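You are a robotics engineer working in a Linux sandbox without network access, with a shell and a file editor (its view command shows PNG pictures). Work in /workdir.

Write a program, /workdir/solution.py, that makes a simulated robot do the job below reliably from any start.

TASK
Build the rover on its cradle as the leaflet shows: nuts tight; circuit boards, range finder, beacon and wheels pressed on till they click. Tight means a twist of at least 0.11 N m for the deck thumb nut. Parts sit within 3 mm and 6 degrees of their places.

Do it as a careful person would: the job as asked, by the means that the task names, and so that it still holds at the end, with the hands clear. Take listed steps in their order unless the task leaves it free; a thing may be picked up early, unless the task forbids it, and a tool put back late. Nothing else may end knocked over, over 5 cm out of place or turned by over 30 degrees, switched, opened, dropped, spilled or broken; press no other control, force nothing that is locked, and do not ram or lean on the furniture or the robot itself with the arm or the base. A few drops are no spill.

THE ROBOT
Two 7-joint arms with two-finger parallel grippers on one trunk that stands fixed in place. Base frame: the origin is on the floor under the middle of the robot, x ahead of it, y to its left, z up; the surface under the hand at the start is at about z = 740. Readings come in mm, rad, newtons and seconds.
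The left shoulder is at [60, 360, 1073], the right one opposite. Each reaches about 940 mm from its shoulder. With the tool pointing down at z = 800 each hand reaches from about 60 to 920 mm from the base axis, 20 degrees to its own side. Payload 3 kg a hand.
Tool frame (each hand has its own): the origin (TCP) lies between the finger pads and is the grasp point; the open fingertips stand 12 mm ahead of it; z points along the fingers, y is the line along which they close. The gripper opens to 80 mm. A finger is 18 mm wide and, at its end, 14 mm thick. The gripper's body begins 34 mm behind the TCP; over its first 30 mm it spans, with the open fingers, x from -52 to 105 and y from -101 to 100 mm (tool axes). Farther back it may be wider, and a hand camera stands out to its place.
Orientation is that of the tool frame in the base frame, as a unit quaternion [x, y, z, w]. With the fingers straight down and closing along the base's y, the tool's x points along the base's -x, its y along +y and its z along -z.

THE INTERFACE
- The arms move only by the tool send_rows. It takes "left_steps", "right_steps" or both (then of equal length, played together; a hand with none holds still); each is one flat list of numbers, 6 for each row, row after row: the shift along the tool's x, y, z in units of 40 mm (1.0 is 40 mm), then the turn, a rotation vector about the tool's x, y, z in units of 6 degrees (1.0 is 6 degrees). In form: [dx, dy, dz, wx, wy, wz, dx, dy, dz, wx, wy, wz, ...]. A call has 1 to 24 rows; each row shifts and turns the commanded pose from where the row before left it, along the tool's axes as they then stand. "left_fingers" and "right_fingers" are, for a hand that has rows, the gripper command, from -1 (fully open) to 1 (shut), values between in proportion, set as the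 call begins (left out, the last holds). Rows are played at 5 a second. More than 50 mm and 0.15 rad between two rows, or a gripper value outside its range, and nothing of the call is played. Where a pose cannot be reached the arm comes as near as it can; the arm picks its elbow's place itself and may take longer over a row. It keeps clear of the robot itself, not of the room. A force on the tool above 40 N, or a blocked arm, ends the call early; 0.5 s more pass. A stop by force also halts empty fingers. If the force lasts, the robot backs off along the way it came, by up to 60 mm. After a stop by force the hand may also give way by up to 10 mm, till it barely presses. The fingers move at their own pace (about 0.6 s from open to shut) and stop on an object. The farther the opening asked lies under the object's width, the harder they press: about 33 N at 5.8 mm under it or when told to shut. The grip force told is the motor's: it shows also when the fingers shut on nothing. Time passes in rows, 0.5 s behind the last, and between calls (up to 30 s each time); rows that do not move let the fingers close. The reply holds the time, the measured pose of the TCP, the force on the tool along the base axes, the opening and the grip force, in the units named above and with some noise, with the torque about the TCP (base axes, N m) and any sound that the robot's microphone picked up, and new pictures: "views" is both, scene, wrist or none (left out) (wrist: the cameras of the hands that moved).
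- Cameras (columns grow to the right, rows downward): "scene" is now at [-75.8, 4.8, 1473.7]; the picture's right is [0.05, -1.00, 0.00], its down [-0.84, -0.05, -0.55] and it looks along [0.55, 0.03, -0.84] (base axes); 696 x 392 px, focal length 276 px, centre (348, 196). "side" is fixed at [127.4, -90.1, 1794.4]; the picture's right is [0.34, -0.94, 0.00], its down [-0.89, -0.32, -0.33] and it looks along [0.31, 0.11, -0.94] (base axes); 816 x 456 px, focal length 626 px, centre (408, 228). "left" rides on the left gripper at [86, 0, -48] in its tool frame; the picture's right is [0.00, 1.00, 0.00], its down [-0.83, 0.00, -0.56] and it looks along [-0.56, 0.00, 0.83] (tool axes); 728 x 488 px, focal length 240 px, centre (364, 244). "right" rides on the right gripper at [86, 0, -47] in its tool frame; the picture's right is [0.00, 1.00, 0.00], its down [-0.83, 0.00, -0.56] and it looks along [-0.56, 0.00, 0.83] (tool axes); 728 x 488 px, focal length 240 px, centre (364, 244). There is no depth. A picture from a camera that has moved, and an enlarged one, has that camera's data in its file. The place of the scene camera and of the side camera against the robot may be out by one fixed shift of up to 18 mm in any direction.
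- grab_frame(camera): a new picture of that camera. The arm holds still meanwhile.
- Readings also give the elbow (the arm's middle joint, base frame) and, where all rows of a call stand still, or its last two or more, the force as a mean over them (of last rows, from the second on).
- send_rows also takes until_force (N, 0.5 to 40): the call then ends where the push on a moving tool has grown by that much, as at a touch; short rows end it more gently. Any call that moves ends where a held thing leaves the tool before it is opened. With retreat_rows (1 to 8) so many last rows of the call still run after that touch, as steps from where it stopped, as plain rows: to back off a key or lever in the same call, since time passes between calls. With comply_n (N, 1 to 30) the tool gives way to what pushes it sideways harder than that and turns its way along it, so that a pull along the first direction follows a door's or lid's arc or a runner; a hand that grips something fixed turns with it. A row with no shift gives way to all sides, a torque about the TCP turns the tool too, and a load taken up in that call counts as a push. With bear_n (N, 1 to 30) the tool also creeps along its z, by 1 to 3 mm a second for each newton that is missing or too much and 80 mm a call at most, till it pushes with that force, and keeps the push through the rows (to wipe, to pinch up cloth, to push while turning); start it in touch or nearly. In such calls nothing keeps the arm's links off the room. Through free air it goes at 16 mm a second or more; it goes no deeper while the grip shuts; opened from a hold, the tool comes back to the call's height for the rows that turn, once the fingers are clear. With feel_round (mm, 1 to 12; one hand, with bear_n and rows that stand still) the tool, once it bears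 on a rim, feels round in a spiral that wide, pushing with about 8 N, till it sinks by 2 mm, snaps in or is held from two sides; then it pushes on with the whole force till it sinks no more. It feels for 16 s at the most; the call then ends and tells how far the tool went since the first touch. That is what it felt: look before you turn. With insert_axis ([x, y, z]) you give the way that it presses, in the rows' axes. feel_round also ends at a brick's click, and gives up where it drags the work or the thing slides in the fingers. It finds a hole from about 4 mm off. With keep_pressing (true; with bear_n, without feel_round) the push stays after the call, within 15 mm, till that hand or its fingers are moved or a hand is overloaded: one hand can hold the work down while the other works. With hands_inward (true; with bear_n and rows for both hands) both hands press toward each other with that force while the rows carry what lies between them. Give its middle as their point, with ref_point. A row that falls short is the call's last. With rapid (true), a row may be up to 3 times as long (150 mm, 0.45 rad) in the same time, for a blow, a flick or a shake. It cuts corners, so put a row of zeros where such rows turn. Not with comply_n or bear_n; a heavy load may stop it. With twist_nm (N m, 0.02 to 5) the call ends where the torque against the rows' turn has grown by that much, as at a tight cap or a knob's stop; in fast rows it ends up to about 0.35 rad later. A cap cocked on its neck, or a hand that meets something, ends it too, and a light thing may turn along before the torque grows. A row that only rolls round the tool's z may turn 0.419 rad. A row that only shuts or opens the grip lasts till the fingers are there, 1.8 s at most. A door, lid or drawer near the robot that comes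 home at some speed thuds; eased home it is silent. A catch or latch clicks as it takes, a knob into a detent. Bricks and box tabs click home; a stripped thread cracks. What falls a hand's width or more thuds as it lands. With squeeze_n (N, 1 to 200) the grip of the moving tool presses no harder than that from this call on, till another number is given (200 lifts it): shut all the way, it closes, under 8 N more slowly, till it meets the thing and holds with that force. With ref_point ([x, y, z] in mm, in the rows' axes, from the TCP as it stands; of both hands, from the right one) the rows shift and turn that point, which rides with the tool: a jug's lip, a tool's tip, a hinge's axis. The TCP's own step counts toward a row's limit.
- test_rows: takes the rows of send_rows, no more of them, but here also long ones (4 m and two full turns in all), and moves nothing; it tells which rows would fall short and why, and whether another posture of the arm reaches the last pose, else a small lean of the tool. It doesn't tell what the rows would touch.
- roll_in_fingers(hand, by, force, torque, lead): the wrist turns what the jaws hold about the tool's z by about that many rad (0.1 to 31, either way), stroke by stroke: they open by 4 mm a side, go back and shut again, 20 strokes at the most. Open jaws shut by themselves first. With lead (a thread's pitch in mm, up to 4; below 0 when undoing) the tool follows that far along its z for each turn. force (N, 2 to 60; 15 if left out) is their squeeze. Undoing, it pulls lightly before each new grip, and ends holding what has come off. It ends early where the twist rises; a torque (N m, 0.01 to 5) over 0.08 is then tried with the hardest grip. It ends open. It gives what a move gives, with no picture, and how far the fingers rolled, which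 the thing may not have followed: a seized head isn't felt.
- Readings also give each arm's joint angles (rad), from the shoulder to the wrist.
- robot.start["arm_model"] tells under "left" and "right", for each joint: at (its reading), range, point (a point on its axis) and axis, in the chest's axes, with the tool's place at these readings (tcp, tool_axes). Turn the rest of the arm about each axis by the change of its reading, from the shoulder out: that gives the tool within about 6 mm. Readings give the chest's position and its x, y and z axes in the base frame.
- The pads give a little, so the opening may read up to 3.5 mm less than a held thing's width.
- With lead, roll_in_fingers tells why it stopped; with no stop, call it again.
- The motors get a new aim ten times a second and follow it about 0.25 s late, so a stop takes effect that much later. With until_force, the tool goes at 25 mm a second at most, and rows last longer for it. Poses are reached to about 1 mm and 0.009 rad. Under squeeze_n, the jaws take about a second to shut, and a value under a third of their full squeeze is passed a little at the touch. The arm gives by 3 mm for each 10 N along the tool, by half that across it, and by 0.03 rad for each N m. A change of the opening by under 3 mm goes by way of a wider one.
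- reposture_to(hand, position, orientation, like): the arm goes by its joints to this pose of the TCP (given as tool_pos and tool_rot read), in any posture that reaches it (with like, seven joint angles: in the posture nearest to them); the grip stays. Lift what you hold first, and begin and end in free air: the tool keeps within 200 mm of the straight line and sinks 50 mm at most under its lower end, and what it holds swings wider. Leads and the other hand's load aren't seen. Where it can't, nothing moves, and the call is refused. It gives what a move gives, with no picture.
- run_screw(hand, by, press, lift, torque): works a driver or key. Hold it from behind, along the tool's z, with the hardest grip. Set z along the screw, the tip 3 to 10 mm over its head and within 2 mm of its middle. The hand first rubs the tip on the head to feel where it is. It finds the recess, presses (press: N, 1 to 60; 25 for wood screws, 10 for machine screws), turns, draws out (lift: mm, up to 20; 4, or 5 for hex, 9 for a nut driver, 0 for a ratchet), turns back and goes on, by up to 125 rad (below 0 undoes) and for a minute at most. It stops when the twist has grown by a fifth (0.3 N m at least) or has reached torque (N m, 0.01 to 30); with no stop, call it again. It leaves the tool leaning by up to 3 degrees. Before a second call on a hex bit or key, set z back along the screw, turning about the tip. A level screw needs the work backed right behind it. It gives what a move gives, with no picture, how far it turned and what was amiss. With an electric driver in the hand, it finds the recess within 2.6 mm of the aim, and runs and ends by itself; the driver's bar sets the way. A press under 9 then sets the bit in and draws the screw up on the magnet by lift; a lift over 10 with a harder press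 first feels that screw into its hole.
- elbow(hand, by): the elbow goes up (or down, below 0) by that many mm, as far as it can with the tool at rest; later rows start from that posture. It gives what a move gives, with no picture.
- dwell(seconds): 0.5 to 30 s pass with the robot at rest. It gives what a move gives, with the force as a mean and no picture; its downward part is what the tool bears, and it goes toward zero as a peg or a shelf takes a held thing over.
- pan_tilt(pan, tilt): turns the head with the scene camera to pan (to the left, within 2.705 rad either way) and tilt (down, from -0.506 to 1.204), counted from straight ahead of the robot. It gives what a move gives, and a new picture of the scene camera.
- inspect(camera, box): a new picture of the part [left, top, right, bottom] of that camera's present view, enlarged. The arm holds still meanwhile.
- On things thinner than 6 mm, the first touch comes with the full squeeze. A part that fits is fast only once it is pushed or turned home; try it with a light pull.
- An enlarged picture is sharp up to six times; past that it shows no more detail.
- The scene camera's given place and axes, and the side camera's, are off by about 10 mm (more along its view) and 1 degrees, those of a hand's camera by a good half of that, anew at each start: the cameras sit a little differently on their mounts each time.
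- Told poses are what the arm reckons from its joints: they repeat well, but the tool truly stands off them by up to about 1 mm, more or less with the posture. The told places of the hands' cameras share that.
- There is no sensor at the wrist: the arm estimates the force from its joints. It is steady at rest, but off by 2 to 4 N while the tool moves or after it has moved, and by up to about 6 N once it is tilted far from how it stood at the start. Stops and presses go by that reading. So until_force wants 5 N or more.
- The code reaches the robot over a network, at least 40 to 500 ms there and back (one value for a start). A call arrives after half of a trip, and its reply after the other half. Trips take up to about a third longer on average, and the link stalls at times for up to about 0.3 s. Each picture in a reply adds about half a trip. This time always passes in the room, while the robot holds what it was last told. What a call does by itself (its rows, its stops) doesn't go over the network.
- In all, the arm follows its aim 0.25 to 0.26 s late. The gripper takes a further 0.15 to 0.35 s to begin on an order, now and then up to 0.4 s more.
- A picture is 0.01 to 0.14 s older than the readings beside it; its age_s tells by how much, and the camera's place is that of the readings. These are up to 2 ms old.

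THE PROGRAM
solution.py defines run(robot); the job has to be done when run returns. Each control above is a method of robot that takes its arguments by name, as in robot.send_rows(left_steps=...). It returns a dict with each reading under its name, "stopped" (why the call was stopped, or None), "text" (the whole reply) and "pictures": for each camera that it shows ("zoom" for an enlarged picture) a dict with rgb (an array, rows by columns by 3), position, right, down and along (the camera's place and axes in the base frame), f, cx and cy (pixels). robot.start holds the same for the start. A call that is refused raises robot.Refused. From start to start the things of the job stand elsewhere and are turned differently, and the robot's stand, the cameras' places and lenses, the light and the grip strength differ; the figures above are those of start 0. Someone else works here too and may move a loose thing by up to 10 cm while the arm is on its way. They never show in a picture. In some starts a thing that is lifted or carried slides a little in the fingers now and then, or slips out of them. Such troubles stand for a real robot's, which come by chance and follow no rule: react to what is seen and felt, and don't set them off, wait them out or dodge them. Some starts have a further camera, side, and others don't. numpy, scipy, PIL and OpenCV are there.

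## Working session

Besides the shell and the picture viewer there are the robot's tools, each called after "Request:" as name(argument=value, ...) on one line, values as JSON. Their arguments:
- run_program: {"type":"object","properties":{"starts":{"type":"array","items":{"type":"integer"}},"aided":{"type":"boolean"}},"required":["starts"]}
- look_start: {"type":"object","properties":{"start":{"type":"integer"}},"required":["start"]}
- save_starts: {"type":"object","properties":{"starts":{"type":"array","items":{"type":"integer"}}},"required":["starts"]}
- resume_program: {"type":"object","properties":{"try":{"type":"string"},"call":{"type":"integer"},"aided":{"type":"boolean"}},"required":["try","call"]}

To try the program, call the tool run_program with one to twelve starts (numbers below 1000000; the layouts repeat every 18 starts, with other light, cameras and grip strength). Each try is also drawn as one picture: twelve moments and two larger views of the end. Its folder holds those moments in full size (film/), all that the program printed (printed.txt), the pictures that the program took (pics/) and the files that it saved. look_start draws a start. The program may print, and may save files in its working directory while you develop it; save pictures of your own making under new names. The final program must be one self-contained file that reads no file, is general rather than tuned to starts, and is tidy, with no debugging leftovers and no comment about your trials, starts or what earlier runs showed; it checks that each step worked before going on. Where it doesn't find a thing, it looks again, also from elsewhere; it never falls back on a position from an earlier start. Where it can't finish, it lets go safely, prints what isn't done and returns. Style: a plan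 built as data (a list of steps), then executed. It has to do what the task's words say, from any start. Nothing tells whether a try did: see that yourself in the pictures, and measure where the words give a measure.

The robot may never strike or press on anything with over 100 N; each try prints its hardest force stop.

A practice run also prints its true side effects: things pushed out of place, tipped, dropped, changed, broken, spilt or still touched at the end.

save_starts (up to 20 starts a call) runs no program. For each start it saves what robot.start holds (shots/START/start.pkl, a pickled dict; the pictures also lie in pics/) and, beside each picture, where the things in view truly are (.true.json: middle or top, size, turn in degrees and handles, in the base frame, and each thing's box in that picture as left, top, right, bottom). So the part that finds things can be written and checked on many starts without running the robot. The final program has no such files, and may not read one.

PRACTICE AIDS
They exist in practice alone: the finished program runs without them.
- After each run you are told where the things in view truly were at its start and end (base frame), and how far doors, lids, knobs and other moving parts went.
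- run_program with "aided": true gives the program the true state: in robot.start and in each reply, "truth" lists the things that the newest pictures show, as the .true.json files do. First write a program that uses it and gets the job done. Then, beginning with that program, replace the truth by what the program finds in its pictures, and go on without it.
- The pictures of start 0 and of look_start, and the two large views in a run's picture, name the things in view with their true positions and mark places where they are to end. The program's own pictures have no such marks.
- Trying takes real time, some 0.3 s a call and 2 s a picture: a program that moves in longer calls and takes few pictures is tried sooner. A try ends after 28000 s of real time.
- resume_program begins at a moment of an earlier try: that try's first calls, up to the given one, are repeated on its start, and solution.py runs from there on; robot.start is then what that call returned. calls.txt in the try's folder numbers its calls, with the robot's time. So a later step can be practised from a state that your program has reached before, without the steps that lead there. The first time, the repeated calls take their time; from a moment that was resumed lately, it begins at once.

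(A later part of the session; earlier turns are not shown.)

```bash
cd /workdir; cat src/c_parts.py src/d_find.py
```

```text
# ----------------------------------------------------------------------------
# The kit and the hand. Parts are drawn as they stand in the finished rover:
# x to its rear, z up, the origin in the middle of the underside.
# ----------------------------------------------------------------------------

SIDES = (1, -1)
POSTS = [(76, 40), (76, -40), (-76, 40), (-76, -40)]


def pocket(x, y, height):
    """The four chamfered walls of a pocket on the chassis."""
    (x0, x1), (y0, y1) = sorted(x), sorted(y)

    def ring(inset):
        return np.array([(x0 + inset, y0 + inset), (x1 - inset, y0 + inset),
                         (x1 - inset, y1 - inset), (x0 + inset, y1 - inset)])

    return [loft("black", [([ring(0)[k - 1], ring(0)[k], ring(wall)[k], ring(wall)[k - 1]], z)
                           for wall, z in ((3, 0), (3, height - 2.5), (1.9, height))], 2) for k in range(4)]


def can(material, x, radius, half_width):
    """A length of the motor's round body with its two flats."""
    arc = np.linspace(-1, 1, 7) * np.arcsin(half_width / radius)
    outline = radius * np.array([(np.cos(t), np.sin(t)) for t in np.r_[arc + np.pi / 2, arc - np.pi / 2]])
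    return loft(material, [(outline, end) for end in x], 0)


CHASSIS = Shape(
    [block("black", (-88, 88), (-53, 53), (-3.6, 0), radius=6.5)]
    + pocket((-59.5, -14.5), (-38.5, 38.5), 6)
    + [wall for s in SIDES for wall in pocket((-5.5, 66.5), (27 * s, 53 * s), 7)]
    + [rod("metal", post, [(0, 2.4), (28.7, 2.4), (31, 1.5)], sides=12) for post in POSTS])

BATTERY = Shape([
    block("blue", (-19, 19), (-35, 35), (0, 19), radius=4, bevel=2),
    block("white", (-13, 13), (-28, 28), (18.9, 19.05))])

MOTOR = Shape([
    block("yellow", (-4.5, 32), (-9.5, 9.5), (-11, 11), radius=1, bevel=0.9),
    can("yellow", (-12.5, -4), 11, 7.85), can("metal", (-27.6, -12.5), 10.5, 7.5), can("black", (-31.6, -27.6), 10.5, 7.5),
    rod("white", (0, 20.5), [(9.5, 3.5), (15.5, 3.5)], axis=1, sides=16),
    rod("white", (0, 20.5), [(15.5, 2.7), (22.7, 2.7), (23.5, 2)], axis=1, sides=16)])

SPACER = Shape([
    rod("white", (0, 0), [(-11, 6), (11, 6)]),
    rod("hole", (0, 0), [(-11.03, 3.5), (11.03, 3.5)], sides=16)])

DECK = Shape(
    [block("orange", (-88, 88), (-53, 53), (0, 3), radius=6.3),
     block("black", (-24, 24), (-18, 18), (3, 13)),
     rod("black", (66, 0), [(3, 8), (11, 8)]),
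     block("black", (-74, -58), (-8, 8), (3, 11))]
    + [rod("hole", post, [(2.9, 2.75), (3.02, 2.75)], sides=12) for post in POSTS])

NUT = Shape([
    rod("black", (0, 0), [(0, 6), (3, 6)]),
    rod("black", (0, 0), [(3, 9), (4, 9.7), (11, 9.7), (12, 9)]),
    rod("hole", (0, 0), [(-0.03, 2.8), (12.03, 2.8)], sides=16)])

CONTROLLER = Shape(
    [block("metal", (-35, 35), (-28, 28), (0, 7.6)),
     block("blue", (-34.2, 34.2), (-27, 27), (7.6, 9.3)),
     block("metal", (19.1, 35), (3.1, 14.8), (9.3, 16.7)),
     block("black", (21.5, 34.5), (-15.1, -7), (9.3, 16.8)),
     block("black", (-14, 9.8), (-8, 0), (9.3, 10.8))]
    + [block("black", (-25.9, 17.8), (22.2 * s, 26.6 * s), (9.3, 17.7)) for s in SIDES])

SHIELD = Shape(
    [block("red", (-31, 31), (-27, 27), (6, 7.6)),
     block("green", (-29.7, -22.3), (-15.4, 15.4), (7.6, 16.8))]
    + [block("black", (-21, 21), (22.1 * s, 26.9 * s), (7.6, 16)) for s in SIDES]
    + [block("black", (-9.5, 9.5), (5.5 * s, 12.5 * s), (7.6, 9.2)) for s in SIDES])

FINDER = Shape(
    [block("blue", (-4, 4), (-4, 4), (0, 7)),
     block("blue", (-8, 8), (-10.8, 10.8), (7, 11)),
     block("blue", (4, 8), (-24, 24), (11, 41), axis=0, radius=0.6, bevel=0.5),
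     block("black", (1, 2.5), (-22.6, 22.6), (18.8, 39.3))]
    + [rod("metal", (13 * s, 29), [(-11, 8), (1, 8)], axis=0) for s in SIDES]
    + [rod("black", (13 * s, 29), [(-11.05, 6.3), (-10, 6.3)], axis=0, sides=16) for s in SIDES])

BEACON = Shape([
    rod("black", (0, 0), [(0, 4), (7, 4)], sides=12),
    rod("black", (0, 0), [(7, 11), (13, 11)]),
    rod("green", (0, 0), [(13, 9.8)] + [(25.2 + 9.8 * np.sin(t), 9.8 * np.cos(t)) for t in np.radians(range(0, 81, 16))])])

WHEEL = Shape([
    rod("black", (0, 0), [(-9, 28.3), (-7.8, 29.6), (7.8, 29.6), (9, 28.3)], sides=32),
    rod("yellow", (0, 0), [(-9.05, 23), (9.05, 23)], sides=32)])

BOARD_TOP, MAT_TOP = -28.0, -36.0
TABLE = Shape([
    block("wood", (-200, 120), (-340, 340), (MAT_TOP, BOARD_TOP), radius=8),
    block("mat", (-225, 320), (-690, 640), (MAT_TOP - 2, MAT_TOP))])
FIXTURES = Shape(placed(shift(z=BOARD_TOP), (
    [block("wood", (-161, -143), (35, 54), (0, 12)), rod("wood", (-152, -45), [(0, 9), (12, 9)], sides=12)]
    + [rod("wood", (-145, y), [(0, 2), (8, 2)], sides=8) for y in (162, 208, 254, 300)]
    + [block("wood", (x - 3, x + 3), (219, 305), (0, 10)) for x in (-40, 60)]
    + [block("wood", x, (53 * s, 57 * s), (0, 28)) for x in ((-35, -14), (4, 19)) for s in SIDES]
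    + [block("wood", (-92, 92), (-42, 42), (0, 24.4))]
    + [block("wood", (42, 78), (150 * s + 9.5 * t, 150 * s + 13.5 * t), (0, 9.4)) for s in SIDES for t in SIDES]
    + [block("wood", (60 + 18 * t, 60 + 24 * t), (137 * s, 163 * s), (0, 5)) for s in SIDES for t in SIDES])))
LABEL = Shape([block("white", (-195.5, -179), (-330, -256), (BOARD_TOP - 2, BOARD_TOP - 1))])
CLOTHS = Shape([
    rod("shade", centre, [(MAT_TOP, radius), (MAT_TOP + 25, radius - 10), (MAT_TOP + 50, radius - 45)], sides=12)
    for centre, radius in (((140, 500), 108), ((340, 490), 115), ((180, -465), 88), ((155, -590), 100))])
ROOM = Shape([
    block("shade", (540, 640), (-850, 800), (MAT_TOP, 900)), block("shade", (-400, 640), (-850, -675), (MAT_TOP, 900)),
    block("shade", (-240, 640), (640, 800), (MAT_TOP, 200)), block("wood", (-240, 640), (-850, 800), (-80, MAT_TOP))])
LEAFLET = Shape([loft("shade", [([(-x, -210), (x, -210), (x, 210), (-x, 210)], z) for x, z in ((151, 0), (1, 263))], 2)])


def finger_solids():
    pad = [(-4.7, -8.7), (9.2, -8.7), (11.4, -7.7), (12.4, -5.5), (12.4, 5.5), (11.4, 7.7), (9.2, 8.7), (-4.7, 8.7)]

    def section(half, y0, y1):
        return [(-half, y0), (half, y0), (half, y1), (-half, y1)]

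    return [loft("black", [(pad, 0), (pad, 9.5)], 1),
            loft("metal", [(pad, 9.5), (pad, 14.4)], 1),
            loft("metal", [(section(10.5, 17.8, 25.3), -22.5), (section(8.7, 8.1, 15.8), -4.7)], 2),
            block("metal", (-10.5, 10.5), (11.6, 25.3), (-40, -22.5))]


FINGER = Shape(finger_solids())
PALM = Shape([loft("white", [([(-x, -103), (x, -103), (x, 103), (-x, 103)], z) for x, z in ((32, -112), (21, -36))], 2)])
HAND = Shape(
    PALM.solids
    + [block("black", (-52, -28), (-17, 17), (-84, -45)),
       block("black", (20, 80), (-6, 6), (-98, -68)),
       block("white", (-35, 75), (-100, 100), (-150, -108)),
       rod("white", (0, 0), [(-270, 55), (-112, 50)], sides=8)]
    + placed(shift(90, 0, -66) @ turn(Y, -34), [block("black", (-16, 16), (-16, 16), (-15, 15))]))
MOUNT = frame((85.7, 0, -47.5), Rotation.from_euler("xyz", (-34.2, 0, 90), degrees=True).as_matrix())


def finger_poses(opening):
    return [turn(Z, angle) @ shift(y=opening / 2) for angle in (0, 180)]


# ----------------------------------------------------------------------------
# Finding things
# ----------------------------------------------------------------------------

UPRIGHT, HALF_TURN, UPSIDE_DOWN = np.eye(4), turn(Z, 180), turn(X, 180)
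ANY, HALF, ONE = range(0, 360, 15), range(0, 180, 15), [0]


class Kind:
    """A sort of part.

    lies: the ways it may rest, each with the headings to try. twin: a turn that is easily mistaken, and mark: points
    that are darker than their twins. holds: where it may be gripped, as (frame with the fingers closing along y and
    coming down its z, width, how far the TCP may stay above it). spins: the turns that leave it the same. slack: from
    how many degrees it rocks back into a lie when it is let go.
    """

    def __init__(self, name, count, shape, colour, lies, holds=(), spins=(UPRIGHT,), twin=None, mark=None, slack=0, least_merit=0.22):
        self.name, self.count, self.shape, self.colour = name, count, shape, MATERIALS.index(colour)
        self.holds, self.spins, self.twin, self.mark = holds, np.array(spins), twin, mark
        self.slack, self.least_merit = slack, least_merit
        self.lies = [[self.resting(turn(Z, yaw) @ lie) for yaw in yaws] for lie, yaws in lies]
        telling = np.vstack([rings.reshape(-1, 3) for material, rings in shape.solids if material == colour])
        self.spot_centre = (telling.min(0) + telling.max(0)) / 2
        self.spot_radius = np.prod(np.sort(np.ptp(telling, axis=0))[1:]) ** 0.5 / 2
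        self.round, self.skin = len(spins) > 2, shape.skin(6.0)

    def resting(self, lie):
        return shift(z=-moved(lie, self.shape.corners)[:, 2].min()) @ lie

    def aligned(self, pose, model):
        """The same placing, spun to be most like the model pose."""
        poses = pose @ self.spins
        pose = poses[(poses[:, :3, :3] * model[:3, :3]).sum((1, 2)).argmax()]
        if self.round:
            pose = pose @ turn(Z, np.degrees(twist_between(pose, model)[3:] @ pose[:3, 2]))
        return pose


ROUND = [turn(Z, yaw) for yaw in ANY]
ACROSS = turn(Z, 90)
FRAME = Kind("chassis", 1, CHASSIS, "black", [(UPRIGHT, range(-30, 31, 10))])
KINDS = {kind.name: kind for kind in (
    Kind("deck", 1, DECK, "orange", [(UPRIGHT, range(0, 180, 10))], twin=HALF_TURN,
         holds=[(shift(z=8), 36, [8.6]), (shift(z=8) @ ACROSS, 48, [8.6])]),
    Kind("wheel", 2, WHEEL, "black", [(turn(X, 90), HALF), (UPRIGHT, ONE)], spins=ROUND,
         holds=[(shift(z=4) @ turn(Y, 90), 59, [3])]),
    Kind("shield", 1, SHIELD, "red", [(UPRIGHT, ANY)], holds=[(shift(z=12), 54, [7.6, 10.5, 12.5]), (shift(z=7) @ ACROSS, 62, [7.5, 10])]),
    Kind("battery", 1, BATTERY, "blue", [(UPRIGHT, HALF)], twin=HALF_TURN,
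         mark=np.insert(lattice(np.arange(4, 8.1), np.arange(-14, 14.1, 0.5)), 2, 19, axis=2),
         holds=[(shift(z=12) @ ACROSS, 38, [8.5, 11]), (shift(z=12), 70, [8.5, 11])]),
    Kind("controller", 1, CONTROLLER, "blue", [(UPRIGHT, ANY)], twin=HALF_TURN,
         holds=[(shift(-3, 0, 6), 56, [8.2, 10.5]), (shift(z=6) @ ACROSS, 70, [8.2, 10.5])]),
    Kind("motor", 2, MOTOR, "yellow", [(turn(X, roll), ANY) for roll in (0, 90, 180)],
         holds=[(side @ shift(5, 0, 2), 19, [8.4, 11]) for side in (UPRIGHT, UPSIDE_DOWN)]
         + [(side @ ACROSS, 63.6, [6]) for side in (UPRIGHT, UPSIDE_DOWN)]),
    Kind("beacon", 1, BEACON, "green", [(UPRIGHT, ONE), (turn(Y, 93), ANY)], spins=ROUND, holds=[(shift(z=10), 22, [8, 11])]),
    Kind("finder", 1, FINDER, "blue", [(turn(Y, pitch), ANY) for pitch in (0, 90, -85)],
         holds=[(shift(-1.5, 0, 29) @ ACROSS, 19, [2, 8]), (shift(6, 0, 26), 48, [3, 9, 16]), (shift(-5, 0, 29), 42, [8, 12, 14])]),
    Kind("nut", 4, NUT, "black", [(UPRIGHT, ONE), (UPSIDE_DOWN, ONE), (turn(Y, 90), range(0, 360, 30))], spins=ROUND,
         holds=[(shift(z=7.5), 19, [7.5, 10.5, 12.5]), (shift(z=6) @ turn(X, 90), 12, [6, 9])], slack=18, least_merit=0.35),
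    Kind("spacer", 4, SPACER, "white", [(UPRIGHT, ONE), (turn(Y, 90), HALF)], spins=ROUND + [UPSIDE_DOWN @ spin for spin in ROUND],
         holds=[(UPRIGHT, 11, [11, 8.6, 13, 17]), (turn(X, 90), 22, [8.6])], least_merit=0.33))}


def stencil(view, shape, pose, pixels):
    """Weights by pixel and material that reward the shape's colours inside its outline and punish them round it."""
    material = shape.looks(view.cast(shape, pose, pixels.reshape(-1, 2))[1], pose).reshape(pixels.shape[:2])
    inside = material[..., None] == np.arange(len(MATERIALS))
    areas = inside.sum((0, 1))
    shares = np.sqrt(areas) / max(np.sqrt(areas).sum(), 1)
    ring = cv2.dilate((material >= 0).astype(np.uint8), np.ones((5, 5), np.uint8)) & (material < 0)
    return (inside * shares / areas.clip(1) - ring[..., None] * shares / max(ring.sum(), 1)).astype(np.float32)


def evidence(view, pixels, covered):
    """Above zero where the pixels look like each material; zero where nothing can be told."""
    known = view.inside(pixels) & (sample(covered, pixels) == 0)
    return (view.likeness(pixels) - 0.4).astype(np.float32) * known[..., None]


def patch(view, shape, pose, rim=0):
    """A square lattice of pixels that takes in the shape."""
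    steps = np.arange(-14 - rim, 15 + rim) * shape.radius / view.pixel_size(moved(pose, shape.middle)) / 12
    return view.project(moved(pose, shape.middle)) + lattice(steps, steps)


def colour_match(view, shape, pose, covered):
    pixels = patch(view, shape, pose)
    return (stencil(view, shape, pose, pixels) * evidence(view, pixels, covered)).sum()


def rated(view, shape, fitted, covered):
    """A fit's merit, by its edges and its colours, and its pose."""
    pose, support = fitted
    return support * colour_match(view, shape, pose, covered).clip(0) ** 0.5, pose


def spots(view, kind, ground, covered):
    """The pixels at which the kind's colour gathers in a spot of its size; ground is an even lattice of points."""
    pixels = view.project(ground)
    seen = view.inside(pixels)
    if not seen.any():
        return []
    window = np.ix_(seen.any(1), seen.any(0))
    pixels, blur = pixels[window], 0.6 * kind.spot_radius / np.linalg.norm(ground[0, 1] - ground[0, 0])
    colour = view.likeness(pixels, kind.colour) * seen[window] * (sample(covered, pixels) == 0)
    near, far = (cv2.GaussianBlur(colour, (0, 0), blur * k, borderType=cv2.BORDER_CONSTANT) for k in (1, 2))
    height = near - far
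    peaks = np.argwhere((height > 0.04) & (height == cv2.dilate(height, np.ones((int(blur) * 2 + 1,) * 2, np.uint8))))
    return [pixels[i, j] for i, j in sorted(peaks, key=lambda at: -height[tuple(at)])[:kind.count + 4]]


def slid(view, shape, pose, covered, steps=8):
    """The pose shifted level to where the colours suit it best, with that score."""
    pixels = patch(view, shape, pose, steps)
    weights, seen = stencil(view, shape, pose, pixels[steps:-steps, steps:-steps]), evidence(view, pixels, covered)
    scores = sum(cv2.matchTemplate(seen[..., m], weights[..., m], cv2.TM_CCORR) for m in {0, *weights.nonzero()[2]})
    i, j = np.unravel_index(scores.argmax(), scores.shape)
    here, there = view.at_height(pixels[[steps + 14, i + 14], [steps + 14, j + 14]], moved(pose, shape.middle)[2])
    return scores[i, j], shift(*(there - here)) @ pose


def search(view, kind, ground, floor, leeway):
    """Where things of a kind are in the view, as a list of (merit, pose).

    floor gives the height of the surface under a point, and leeway how far a pose may stray from lying flat on it.
    """
    covered, shape, found = view.covered(), kind.shape, []
    for pixel in spots(view, kind, ground, covered):
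        options = []
        for lies in kind.lies:
            scored = []
            for lie in lies:
                spot = moved(lie, kind.spot_centre)
                level = floor(view.at_height(pixel, floor(ground.mean((0, 1))) + spot[2]))
                scored.append(slid(view, shape, shift(*(view.at_height(pixel, level + spot[2]) - spot)) @ lie, covered))
            options += sorted(scored, key=lambda option: -option[0])[:2]
        least = max(0.1, 0.7 * max(score for score, _ in options))
        poses = [pose for score, pose in options if score > least]
        fits = [rated(view, shape, fit([(view, shape)], pose, leeway(shape, pose), 2 + shape.radius / 10), covered)
                for pose in poses + [pose @ kind.twin for pose in poses[:1] if kind.twin is not None]]
        if fits:
            merit, pose = max(fits, key=lambda option: option[0])
            if kind.mark is not None:
                pose = min(pose, pose @ kind.twin, key=lambda way: sample(view.tones, view.project(moved(way, kind.mark))).mean())
            found.append((merit, pose))
    return found


def settled(kind, pose):
    """The pose without a tilt that is too slight to be real; a round part is spun to have its y axis level."""
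    if tilt(pose) < (5 if kind.round else 2):
        axis = Z * np.sign(pose[2, 2])
        across = unit(np.cross(axis, pose[:3, 0]))
    elif kind.round:
        axis = pose[:3, 2]
        across = unit(np.cross(Z, axis))
    else:
        return pose
    return frame(pose[:3, 3], np.c_[np.cross(across, axis), across, axis])


class Thing:
    """A part at its latest known pose."""

    def __init__(self, kind, pose):
        self.kind, self.shape, self.pose = kind, kind.shape, pose

    @property
    def centre(self):
        return moved(self.pose, self.shape.middle)

    @property
    def corners(self):
        return moved(self.pose, self.shape.corners)


class Scene:
    """The bench, the rover's parts by name, and the loose parts, as far as they are known."""

    def __init__(self, chassis):
        self.bench, self.leaflet = chassis, chassis @ shift(305, -15, MAT_TOP)
        self.rover, self.loose = {"chassis": Thing(FRAME, chassis)}, []

    def ground(self, step=2.0, near=None, within=0.0):
        """A lattice of points just over the table: all of it, or round a point."""
        low, high = np.array([(-255.0, -680.0), (200.0, 630.0)])
        if near is not None:
            low, high = np.clip(moved(inverse(self.bench), near)[:2] + [[-within], [within]], low, high)
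        xs, ys = (np.arange(a, b + 2 * step, step) for a, b in zip(low, high))
        return moved(self.bench, np.insert(lattice(xs, ys), 2, BOARD_TOP + 10, axis=2))

    def past_board(self, point):
        """How far the point lies outside the board's outline (below zero: inside)."""
        return (np.abs(moved(inverse(self.bench), point)[..., :2] + (40, 0)) - (160, 340)).max(-1)

    def floor(self, point):
        return self.bench[2, 3] + (BOARD_TOP if self.past_board(point) < 0 else MAT_TOP)

    def leeway(self, shape, pose):
        """Small parts lie flat, unless at the board's edge; large ones may lean on anything."""
        flat = shape.radius < 20 and abs(self.past_board(moved(pose, shape.middle))) > 14
        return doubt(6, 0.7, 3, 10) if flat else doubt(6, 4, 8, 10)

    def settle(self, thing):
        """Corrects a loose thing's pose for what must be so: it lies on the table, neither in it nor just over it."""
        thing.pose = settled(thing.kind, thing.pose)
        points = moved(thing.pose, thing.kind.skin)
        drop = (points[:, 2] - self.bench[2, 3] - np.where(self.past_board(points) < -3, BOARD_TOP, MAT_TOP)).min()
        if drop < 2.5:
            thing.pose = shift(z=-max(drop, -4)) @ thing.pose

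    def standing(self, without=()):
        """What stands about, as (shape, pose)."""
        return [(CLOTHS, self.bench), (LEAFLET, self.leaflet)] + [
            (thing.shape, thing.pose) for thing in [*self.rover.values(), *self.loose] if thing not in without]

    def spot(self, views, kind, ground, without=()):
        """The likely things of a kind in the views, other than the known ones, best first, as (merit, pose)."""
        found, new = [], []
        for view in views:
            view.hiders = view.hand + self.standing(without) + [(LABEL, self.bench)] * (kind.colour == WHITE)
            found += search(view, kind, ground, self.floor, self.leeway)
        for merit, pose in sorted(found, key=lambda option: -option[0]):
            centre = moved(pose, kind.shape.middle)
            if merit > kind.least_merit and moved(inverse(self.bench), centre)[0] > -240 and all(
                    np.linalg.norm(centre - moved(other, kind.shape.middle)) > 0.8 * kind.shape.radius for _, other in new):
                new.append((merit, pose))
        return new

    def refit(self, views, thing, covariance, reach, expected=None):
        """Draws a thing's pose to the views, and gives the share of its edges that they bear out."""
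        for view in views:
            view.hiders = view.hand + self.standing([thing])
        thing.pose, support = best_fit([(view, thing.shape) for view in views], thing.pose, covariance, reach, expected)
        return support

    def refit_rover(self, views, covariance, reach):
        """Draws the rover to the views as one piece, if they show it well enough."""
        parts, old = list(self.rover.values()), self.rover["chassis"].pose
        whole = Shape([solid for part in parts for solid in placed(inverse(old) @ part.pose, part.shape.solids)])
        for view in views:
            view.hiders = view.hand + self.standing(parts)
        new, support = fit([(view, whole) for view in views], old, covariance, reach, self.bench)
        if support > 0.25:
            for part in parts:
                part.pose = new @ inverse(old) @ part.pose
            self.bench = shift(z=0.7 * (self.bench - new)[2, 3]) @ settled(FRAME, new)
        return support
```

```bash
cd /workdir; cat src/e_arm.py src/f_plan.py
```

```text
# ----------------------------------------------------------------------------
# The arms
# ----------------------------------------------------------------------------

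class Trouble(Exception):
    """A step did not go as it should."""


class Lost(Trouble):
    """A part is not where it was thought to be."""


class Link:
    """The robot, with its latest readings."""

    def __init__(self, robot):
        self.robot, self.readings, self.clicks = robot, dict(robot.start), 0

    def call(self, control, **arguments):
        try:
            reply = getattr(self.robot, control)(**arguments)
        except self.robot.Refused as refusal:
            raise Trouble(f"{control} was refused: {refusal}") from None
        self.readings.update(reply)
        self.clicks += "snap" in str(reply.get("heard"))
        return reply


def pointing_down(place, yaw=0.0, lean=0.0):
    """A tool pose with the fingers down; a lean above zero raises the camera's side."""
    return shift(*place) @ turn(Z, yaw) @ turn(Y, 180 + lean)


class Arm:
    ROW_SHIFT, ROW_TURN = 40.0, np.radians(6)

    def __init__(self, link, name, side):
        self.link, self.name, self.side = link, name, side
        start = link.readings
        model = start["arm_model"][name]
        chest = frame(start["chest position"], np.array(start["chest axes"]).T)
        self.rest, self.limits = np.array(model["at"]), np.array(model["range"]).T
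        self.pivots, self.axes = moved(chest, model["point"]), unit(np.array(model["axis"]) @ chest[:3, :3].T)
        self.flange = chest @ frame(model["tcp"], Rotation.from_matrix(np.array(model["tool_axes"]).T).as_matrix())
        self.lens = start["pictures"][name]
        self.mount, self.light = MOUNT, np.zeros(3)
        self.home = pointing_down((400, 400 * side, 1180), -25 * side)

    def reading(self, what):
        return self.link.readings[f"{self.name}_{what}"]

    @property
    def pose(self):
        return frame(self.reading("tool_pos"), Rotation.from_quat(self.reading("tool_rot")).as_matrix())

    @property
    def joints(self):
        return np.array(self.reading("joint angles"))

    @property
    def opening(self):
        return self.reading("gripper_width")

    def forward(self, joints):
        """For rows of joint angles: the tool poses, and each joint's place and axis."""
        chain = np.tile(np.eye(4), (len(joints), 1, 1))
        places, axes = [], []
        for pivot, axis, angle in zip(self.pivots, self.axes, (joints - self.rest).T):
            places.append(chain[:, :3, :3] @ pivot + chain[:, :3, 3])
            axes.append(chain[:, :3, :3] @ axis)
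            chain[:, :3, :3] = chain[:, :3, :3] @ Rotation.from_rotvec(np.outer(angle, axis)).as_matrix()
            chain[:, :3, 3] = places[-1] - chain[:, :3, :3] @ pivot
        return chain @ self.flange, np.stack(places, 1), np.stack(axes, 1)

    def solve(self, poses, near=None):
        """Joint angles with the elbow up for each tool pose, and a strain (infinite where out of reach)."""
        poses = np.reshape(poses, (-1, 4, 4))
        low, high = self.limits + [[0.1, 0.1, 0.1, 0.4, 0.1, 0.25, 0.1], [-0.1] * 7]
        if near is None:
            joints = np.tile([0, 0.3, 0, 2.0, 0, 0.9, 0], (len(poses), 1))
            outward = poses[:, :3, 3] - 200 * poses[:, :3, 2] - self.pivots[0]
            joints[:, 0] = self.axes[0, 2] * np.arctan2(outward[:, 1], outward[:, 0])
            tools, _, axes = self.forward(joints)
            have, want = tools[:, :3, 1], poses[:, :3, 1]
            roll = np.arctan2((np.cross(have, want) * axes[:, 6]).sum(1), (have * want).sum(1))
            middle = (low[6] + high[6]) / 2
            joints[:, 6] = (roll - middle + np.pi) % (2 * np.pi) - np.pi + middle
        else:
            joints = np.array(np.broadcast_to(near, (len(poses), 7)))
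        for settle in np.arange(20) >= 14:
            tools, places, axes = self.forward(joints)
            miss = np.c_[(poses - tools)[:, :3, 3] / 300,
                         Rotation.from_matrix(poses[:, :3, :3] @ tools[:, :3, :3].transpose(0, 2, 1)).as_rotvec()]
            slopes = np.concatenate([np.cross(axes, tools[:, None, :3, 3] - places) / 300, axes], 2)
            normal, pull = slopes @ slopes.transpose(0, 2, 1) + 1e-3 * np.eye(7), slopes @ miss[..., None]
            normal[:, 2, 2] += 0.01
            pull[:, 2, 0] -= 0.0 if settle else 0.01 * joints[:, 2]
            step = np.linalg.solve(normal, pull)[..., 0]
            joints = np.clip(joints + step / np.maximum(1, 2 * np.abs(step).max(1, keepdims=True)), low, high)
        room = np.minimum(joints - low, high - joints)
        strain = ((1 - room / [0.3, 0.3, 0.3, 0.3, 0.3, 0.4, 0.6]).clip(0) ** 2).sum(1) + joints[:, 2] ** 2 + 0.3 * joints[:, 4] ** 2
        return joints, np.where((np.linalg.norm(miss, axis=1) < 0.004) & (np.abs(joints[:, 2]) < 0.6), strain, np.inf)

    def swing(self, pose, joints):
        """Goes through free air by the joints."""
        return self.link.call("reposture_to", hand=self.name, position=pose[:3, 3].tolist(), like=joints.tolist(),
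                              orientation=Rotation.from_matrix(pose[:3, :3]).as_quat().tolist())

    def rows(self, rows, opening=None, **options):
        if opening is not None:
            options[self.name + "_fingers"] = float(np.clip(1 - opening / 40, -1, 1))
        return self.link.call("send_rows", **{self.name + "_steps": np.ravel(rows).tolist()}, **options)

    def glide(self, pose, stride=25.0, **options):
        """Goes straight to the pose, by so many mm a row at the most."""
        twist = twist_between(self.pose, pose)
        count = int(np.clip(np.ceil(max(np.linalg.norm(twist[:3]) / stride, np.linalg.norm(twist[3:]) / 0.1)), 1, 24))
        axes = [nudged(self.pose, twist * i / count)[:3, :3] for i in range(count)]
        return self.rows([np.r_[twist[:3] @ a / self.ROW_SHIFT, twist[3:] @ a / self.ROW_TURN] / count for a in axes], **options)

    def jaws(self, opening):
        """Sets the opening; a small change goes by way of a wider one, and so takes longer."""
        change = abs(min(opening, 80) - self.opening)
        if change > 1:
            self.rows(np.zeros((1 if change > 4 else 8, 6)), opening)

    def bear(self, way, force, seconds, **options):
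        """Pushes along a direction of the base frame."""
        return self.rows(np.zeros((round(5 * seconds), 6)), bear_n=force, insert_axis=(way @ self.pose[:3, :3]).tolist(), **options)

    def look(self, points=None, rim=0.0):
        """A picture from the hand's camera: all of it, or enlarged to the points and so many mm round them."""
        if points is None:
            picture = self.link.call("grab_frame", camera=self.name)["pictures"][self.name]
        else:
            whole = np.array(self.lens["rgb"].shape[1::-1])
            local = moved(inverse(self.pose @ self.mount), np.reshape(points, (-1, 3)))
            scale = self.lens["f"] / local[:, 2:].clip(10)
            low, high = (end((self.lens["cx"], self.lens["cy"]) + scale * (local[:, :2] + sign * rim), axis=0).clip(0, whole)
                         for end, sign in ((np.min, -1), (np.max, 1)))
            half = whole / 2 * max(((high - low) / whole).max(), 1 / 6)
            middle = np.clip((low + high) / 2, half, whole - half)
            box = np.round(np.r_[middle - half, middle + half]).astype(int).tolist()
            picture = self.link.call("inspect", camera=self.name, box=box)["pictures"]["zoom"]
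        axes = Rotation.from_matrix(np.array([picture[k] for k in ("right", "down", "along")]).T).as_matrix()
        tool = frame(self.reading("tool_pos"), axes @ MOUNT[:3, :3].T)
        return View(picture, tool, self.mount, self.opening)


# ----------------------------------------------------------------------------
# Choosing grips and paths
# ----------------------------------------------------------------------------


def leading_points(shape, fine, coarse, limit):
    """Points on a part of the hand: close together ahead of a limit along the tool, wider apart behind it."""
    ahead, behind = shape.skin(fine), shape.skin(coarse)
    return np.vstack([ahead[ahead[:, 2] > limit], behind[behind[:, 2] <= limit]])


FINGER_POINTS, HAND_POINTS = leading_points(FINGER, 2.5, 5, -2), leading_points(HAND, 9, 22, -85)
PAD = np.array([(x, z) for x in range(-8, 9) for z in np.arange(-4.5, 12) if abs(x) + z < 18.5])
PICK_SPARE, RELEASE_SPARE = 7.0, 5.0
LEANS = range(-100, 101, 5)


def finger_points(*openings):
    return np.vstack([moved(pose, FINGER_POINTS) for opening in openings for pose in finger_poses(min(opening, 80))])


def raised(tool, by):
    """The tool pose moved upward, as far as that is possible without pushing along the line on which the fingers close."""
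    across = tool[..., :3, 1]
    higher = tool.copy()
    higher[..., :3, 3] += by * unit(Z - across * across[..., 2:])
    return higher


class Relief:
    """The heights on the bench, mm by mm, in layers that are widened by ever greater margins."""

    def __init__(self, scene, without=()):
        self.corner, self.size = scene.bench[:2, 3] - (400, 800), np.array([1000, 1600])
        heights, self.layers, widened = np.zeros(self.size, np.float32), {}, 0
        for shape, pose in [(shape, scene.bench) for shape in (ROOM, TABLE, FIXTURES)] + scene.standing(without):
            self.paint(heights, shape, shift(*-self.corner) @ pose)
        for margin in (1, 2, 3, 4, 6, 13):
            heights = cv2.dilate(heights, cv2.getStructuringElement(cv2.MORPH_ELLIPSE, (2 * (margin - widened) + 1,) * 2))
            self.layers[margin], widened = heights, margin

    def paint(self, heights, shape, pose):
        normals = shape.normals @ pose[:3, :3].T
        planes = np.c_[normals, shape.offsets + normals @ pose[:3, 3]]
        for hull, (a, b) in zip(shape.hulls, shape.spans):
            points = moved(pose, hull)
            cells = points[:, :2].round().astype(np.int32)
            low, high = cells.min(0).clip(0, self.size - 1), cells.max(0).clip(0, self.size - 1) + 1
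            x, y = np.ogrid[low[0]:high[0], low[1]:high[1]]
            top = np.full(high - low, points[:, 2].max(), np.float32)
            for nx, ny, nz, offset in planes[a:b][planes[a:b, 2] > 0.1]:
                np.minimum(top, (offset - nx * x - ny * y) / nz, out=top)
            inside = cv2.fillConvexPoly(np.zeros(top.shape, np.uint8), cv2.convexHull((cells - low)[:, ::-1].copy()), 1)
            area = heights[low[0]:high[0], low[1]:high[1]]
            np.maximum(area, top * inside, out=area)

    def headroom(self, points, *margins):
        """For sets of points and each margin: how far the lowest stays above whatever comes that near sideways."""
        i, j = ((points[..., k] - self.corner[k] + 0.5).astype(np.int32).clip(0, self.size[k] - 1) for k in (0, 1))
        cells = i * self.size[1] + j
        return np.array([(points[..., 2] - self.layers[margin].take(cells)).min(-1) for margin in margins])

    def crowding(self, tools, openings):
        """How tightly the hand sits among things at each tool pose; infinite where it would touch."""
        close, *wider = self.headroom(carried(tools, finger_points(*openings)), 1, 2, 3, 4, 6)
        hand, easy, roomy = self.headroom(carried(tools, HAND_POINTS), 3, 6, 13)
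        cost = 0.3 * (2 - close).clip(0) + np.dot([0.8, 0.5, 0.4, 0.3], np.less(wider, 0.6)) + 0.2 * (6 - easy).clip(0, 10) + 0.4 * (roomy < 10)
        return np.where((close > 0.6) & (hand > 2), cost, np.inf)

    def clearance(self, arm, start, end, load):
        """The least headroom of the hand and its load at each stage of a move from joint angles to joint angles."""
        tools = arm.forward(np.linspace(start, end, 8 + int(25 * np.abs(end - start).max())))[0]
        tools[:, :3, 3] += (arm.pose - arm.forward(arm.joints[None])[0][0])[:3, 3]
        return self.headroom(carried(tools, np.vstack([HAND_POINTS[::2], finger_points(arm.opening)[::6], load])), 13)[0]


class Move:
    """A way to carry a part: the arm, the tool's pose on the part, and the part's pose and the joints at both ends."""

    def __init__(self, arm, grip, width, poses, joints):
        self.arm, self.grip, self.taken, self.width, self.direct = arm, grip, grip, width, False
        (self.start, self.goal), (self.start_joints, self.goal_joints) = poses, joints

    @property
    def part(self):
        return self.arm.pose @ inverse(self.grip)

    def gripping(self):
        return -5 < self.arm.opening - self.width < 2.5

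    def close_on(self, pose):
        """Notes the grip on a part at this pose; the closing fingers centre the part and turn it square to themselves."""
        part, middle = inverse(self.arm.pose) @ pose, moved(self.grip, (0, 0, 8))
        square = nudged(part, twist_between(part, inverse(self.grip)) * [0, 0, 0, 1, 0, 1])
        square[:3, 3] += moved(part, middle) * [1, 0, 1] - moved(square, middle)
        self.start, self.grip, self.taken = pose, inverse(square), inverse(square)


def slant(tools):
    """The cost of tool poses that do not point straight down."""
    lean, roll = np.degrees(np.arccos(-tools[..., 2, 2].clip(-1, 1))), np.abs(tools[..., 2, 1])
    return np.where((lean < 56) & (roll < 0.55), lean / 40 + lean.clip(0, 4) / 30 + 2 * roll, np.inf)


def grip_holds(shape, grip, width):
    """Whether both pads bear on a stretch of the part while the rest of the hand stays off it."""
    hand = moved(grip, HAND_POINTS)
    hand = hand[np.linalg.norm(hand - shape.middle, axis=1) < shape.radius + 4]
    pads = [moved(grip, np.insert(PAD, 1, side * (width / 2 - 1.5), axis=1)) for side in SIDES]
    return (shape.distance(hand).min(initial=9) > 3 and shape.distance(moved(grip, finger_points(width + 1.6))).min() > 0
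            and all((shape.distance(pad) < 0).sum() >= 12 for pad in pads))


def stances(arms, relief, tools, widths, spare):
    """For each arm: the cost of each tool pose (by grip and spin) and the joint angles there."""
    costs = slant(tools)
    costs[costs > costs.min(1, keepdims=True) + 0.6] = np.inf
    for cost, poses, width in zip(costs, tools, widths):
        some = np.isfinite(cost)
        cost[some] += relief.crowding(poses[some], (width, width + spare))
    for arm in arms:
        wrists = tools[..., :3, 3] - 200 * tools[..., :3, 2] - arm.pivots[0]
        some = np.isfinite(costs) & (np.linalg.norm(wrists, axis=-1) < 830)
        total, joints = np.full(costs.shape, np.inf), np.zeros(costs.shape + (7,))
        if some.any():
            joints[some], strain = arm.solve(tools[some])
            total[some] = costs[some] + strain + 0.5 * arm.solve(raised(tools[some], 60), joints[some])[1]
        yield total + (-arm.side * tools[..., 1, 3] / 250).clip(0) ** 2, joints


def choose_move(arms, relief, thing, goals, leans, dislike=0.0):
    """The easiest way to bring the thing to one of the goal poses, or None; each goal may come with a cost."""
    kind = thing.kind
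    starts = thing.pose @ kind.spins
    extra, grips, widths = map(np.array, zip(*[
        (0.08 * abs(depth - depths[0]) + 0.15 * (width != kind.holds[0][1]), hold @ flip @ turn(Y, 180 + lean) @ shift(z=-depth), width)
        for hold, width, depths in kind.holds for flip, lean, depth in itertools.product((UPRIGHT, HALF_TURN), leans, depths)]))
    takes, leaves = starts @ grips[:, None], goals @ grips[:, None]
    least = extra + slant(takes).min(1) + slant(leaves).min(1)
    order, best, move = list(np.argsort(least)), np.inf, None
    while order and least[order[0]] + 0.8 < best:
        batch, order = [g for g in order[:8] if least[g] < np.inf and grip_holds(kind.shape, grips[g], widths[g])], order[8:]
        for arm, (taking, first) in zip(arms, stances(arms, relief, takes[batch], widths[batch], PICK_SPARE)):
            taking += extra[batch, None] + 0.4 * np.abs(first - arm.joints).max(-1).clip(0, 1)
            hopeful = taking.min(1) < best
            chosen, taking, first = np.array(batch, int)[hopeful], taking[hopeful], first[hopeful]
            (leaving, last), = stances([arm], relief, leaves[chosen], widths[chosen], RELEASE_SPARE)
            total = taking[..., None] + (leaving + dislike)[:, None] + 0.08 * np.abs(first[:, :, None, 6] - last[:, None, :, 6])
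            if total.min(initial=np.inf) < best:
                g, i, j = np.unravel_index(total.argmin(), total.shape)
                best = total[g, i, j]
                move = Move(arm, grips[chosen[g]], widths[chosen[g]], (starts[i], goals[j]), (first[g, i], last[g, j]))
    return move


def free_spots(relief, scene, thing, arm):
    """Empty places on the board, well apart, each with a cost for tall neighbours and for being awkward to the arm."""
    spots = moved(scene.bench, np.insert(lattice(np.arange(-180, 101, 10), np.arange(-320, 321, 10)), 2, BOARD_TOP, axis=2))
    spots = spots[scene.past_board(spots) < -thing.shape.radius - 10]
    cells = tuple((spots[:, :2] - relief.corner).astype(int).T)
    room, elbow_room = (cv2.distanceTransform((relief.layers[1] < spots[0, 2] + height).astype(np.uint8), cv2.DIST_L2, 5)[cells]
                        for height in (1, 27))
    costs = (((np.linalg.norm(spots[:, :2] - arm.pivots[0, :2], axis=1) - 520) / 200) ** 2
             + (130 - elbow_room).clip(0) / 40 + (thing.shape.radius + 40 - room).clip(0) / 20)
    chosen = []
    for i in np.argsort(costs):
        if room[i] > thing.shape.radius + 15 and all(np.linalg.norm(spots[i] - spots[j]) > 90 for j in chosen):
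            chosen.append(i)
    return spots[chosen[:8]], costs[chosen[:8]]
```

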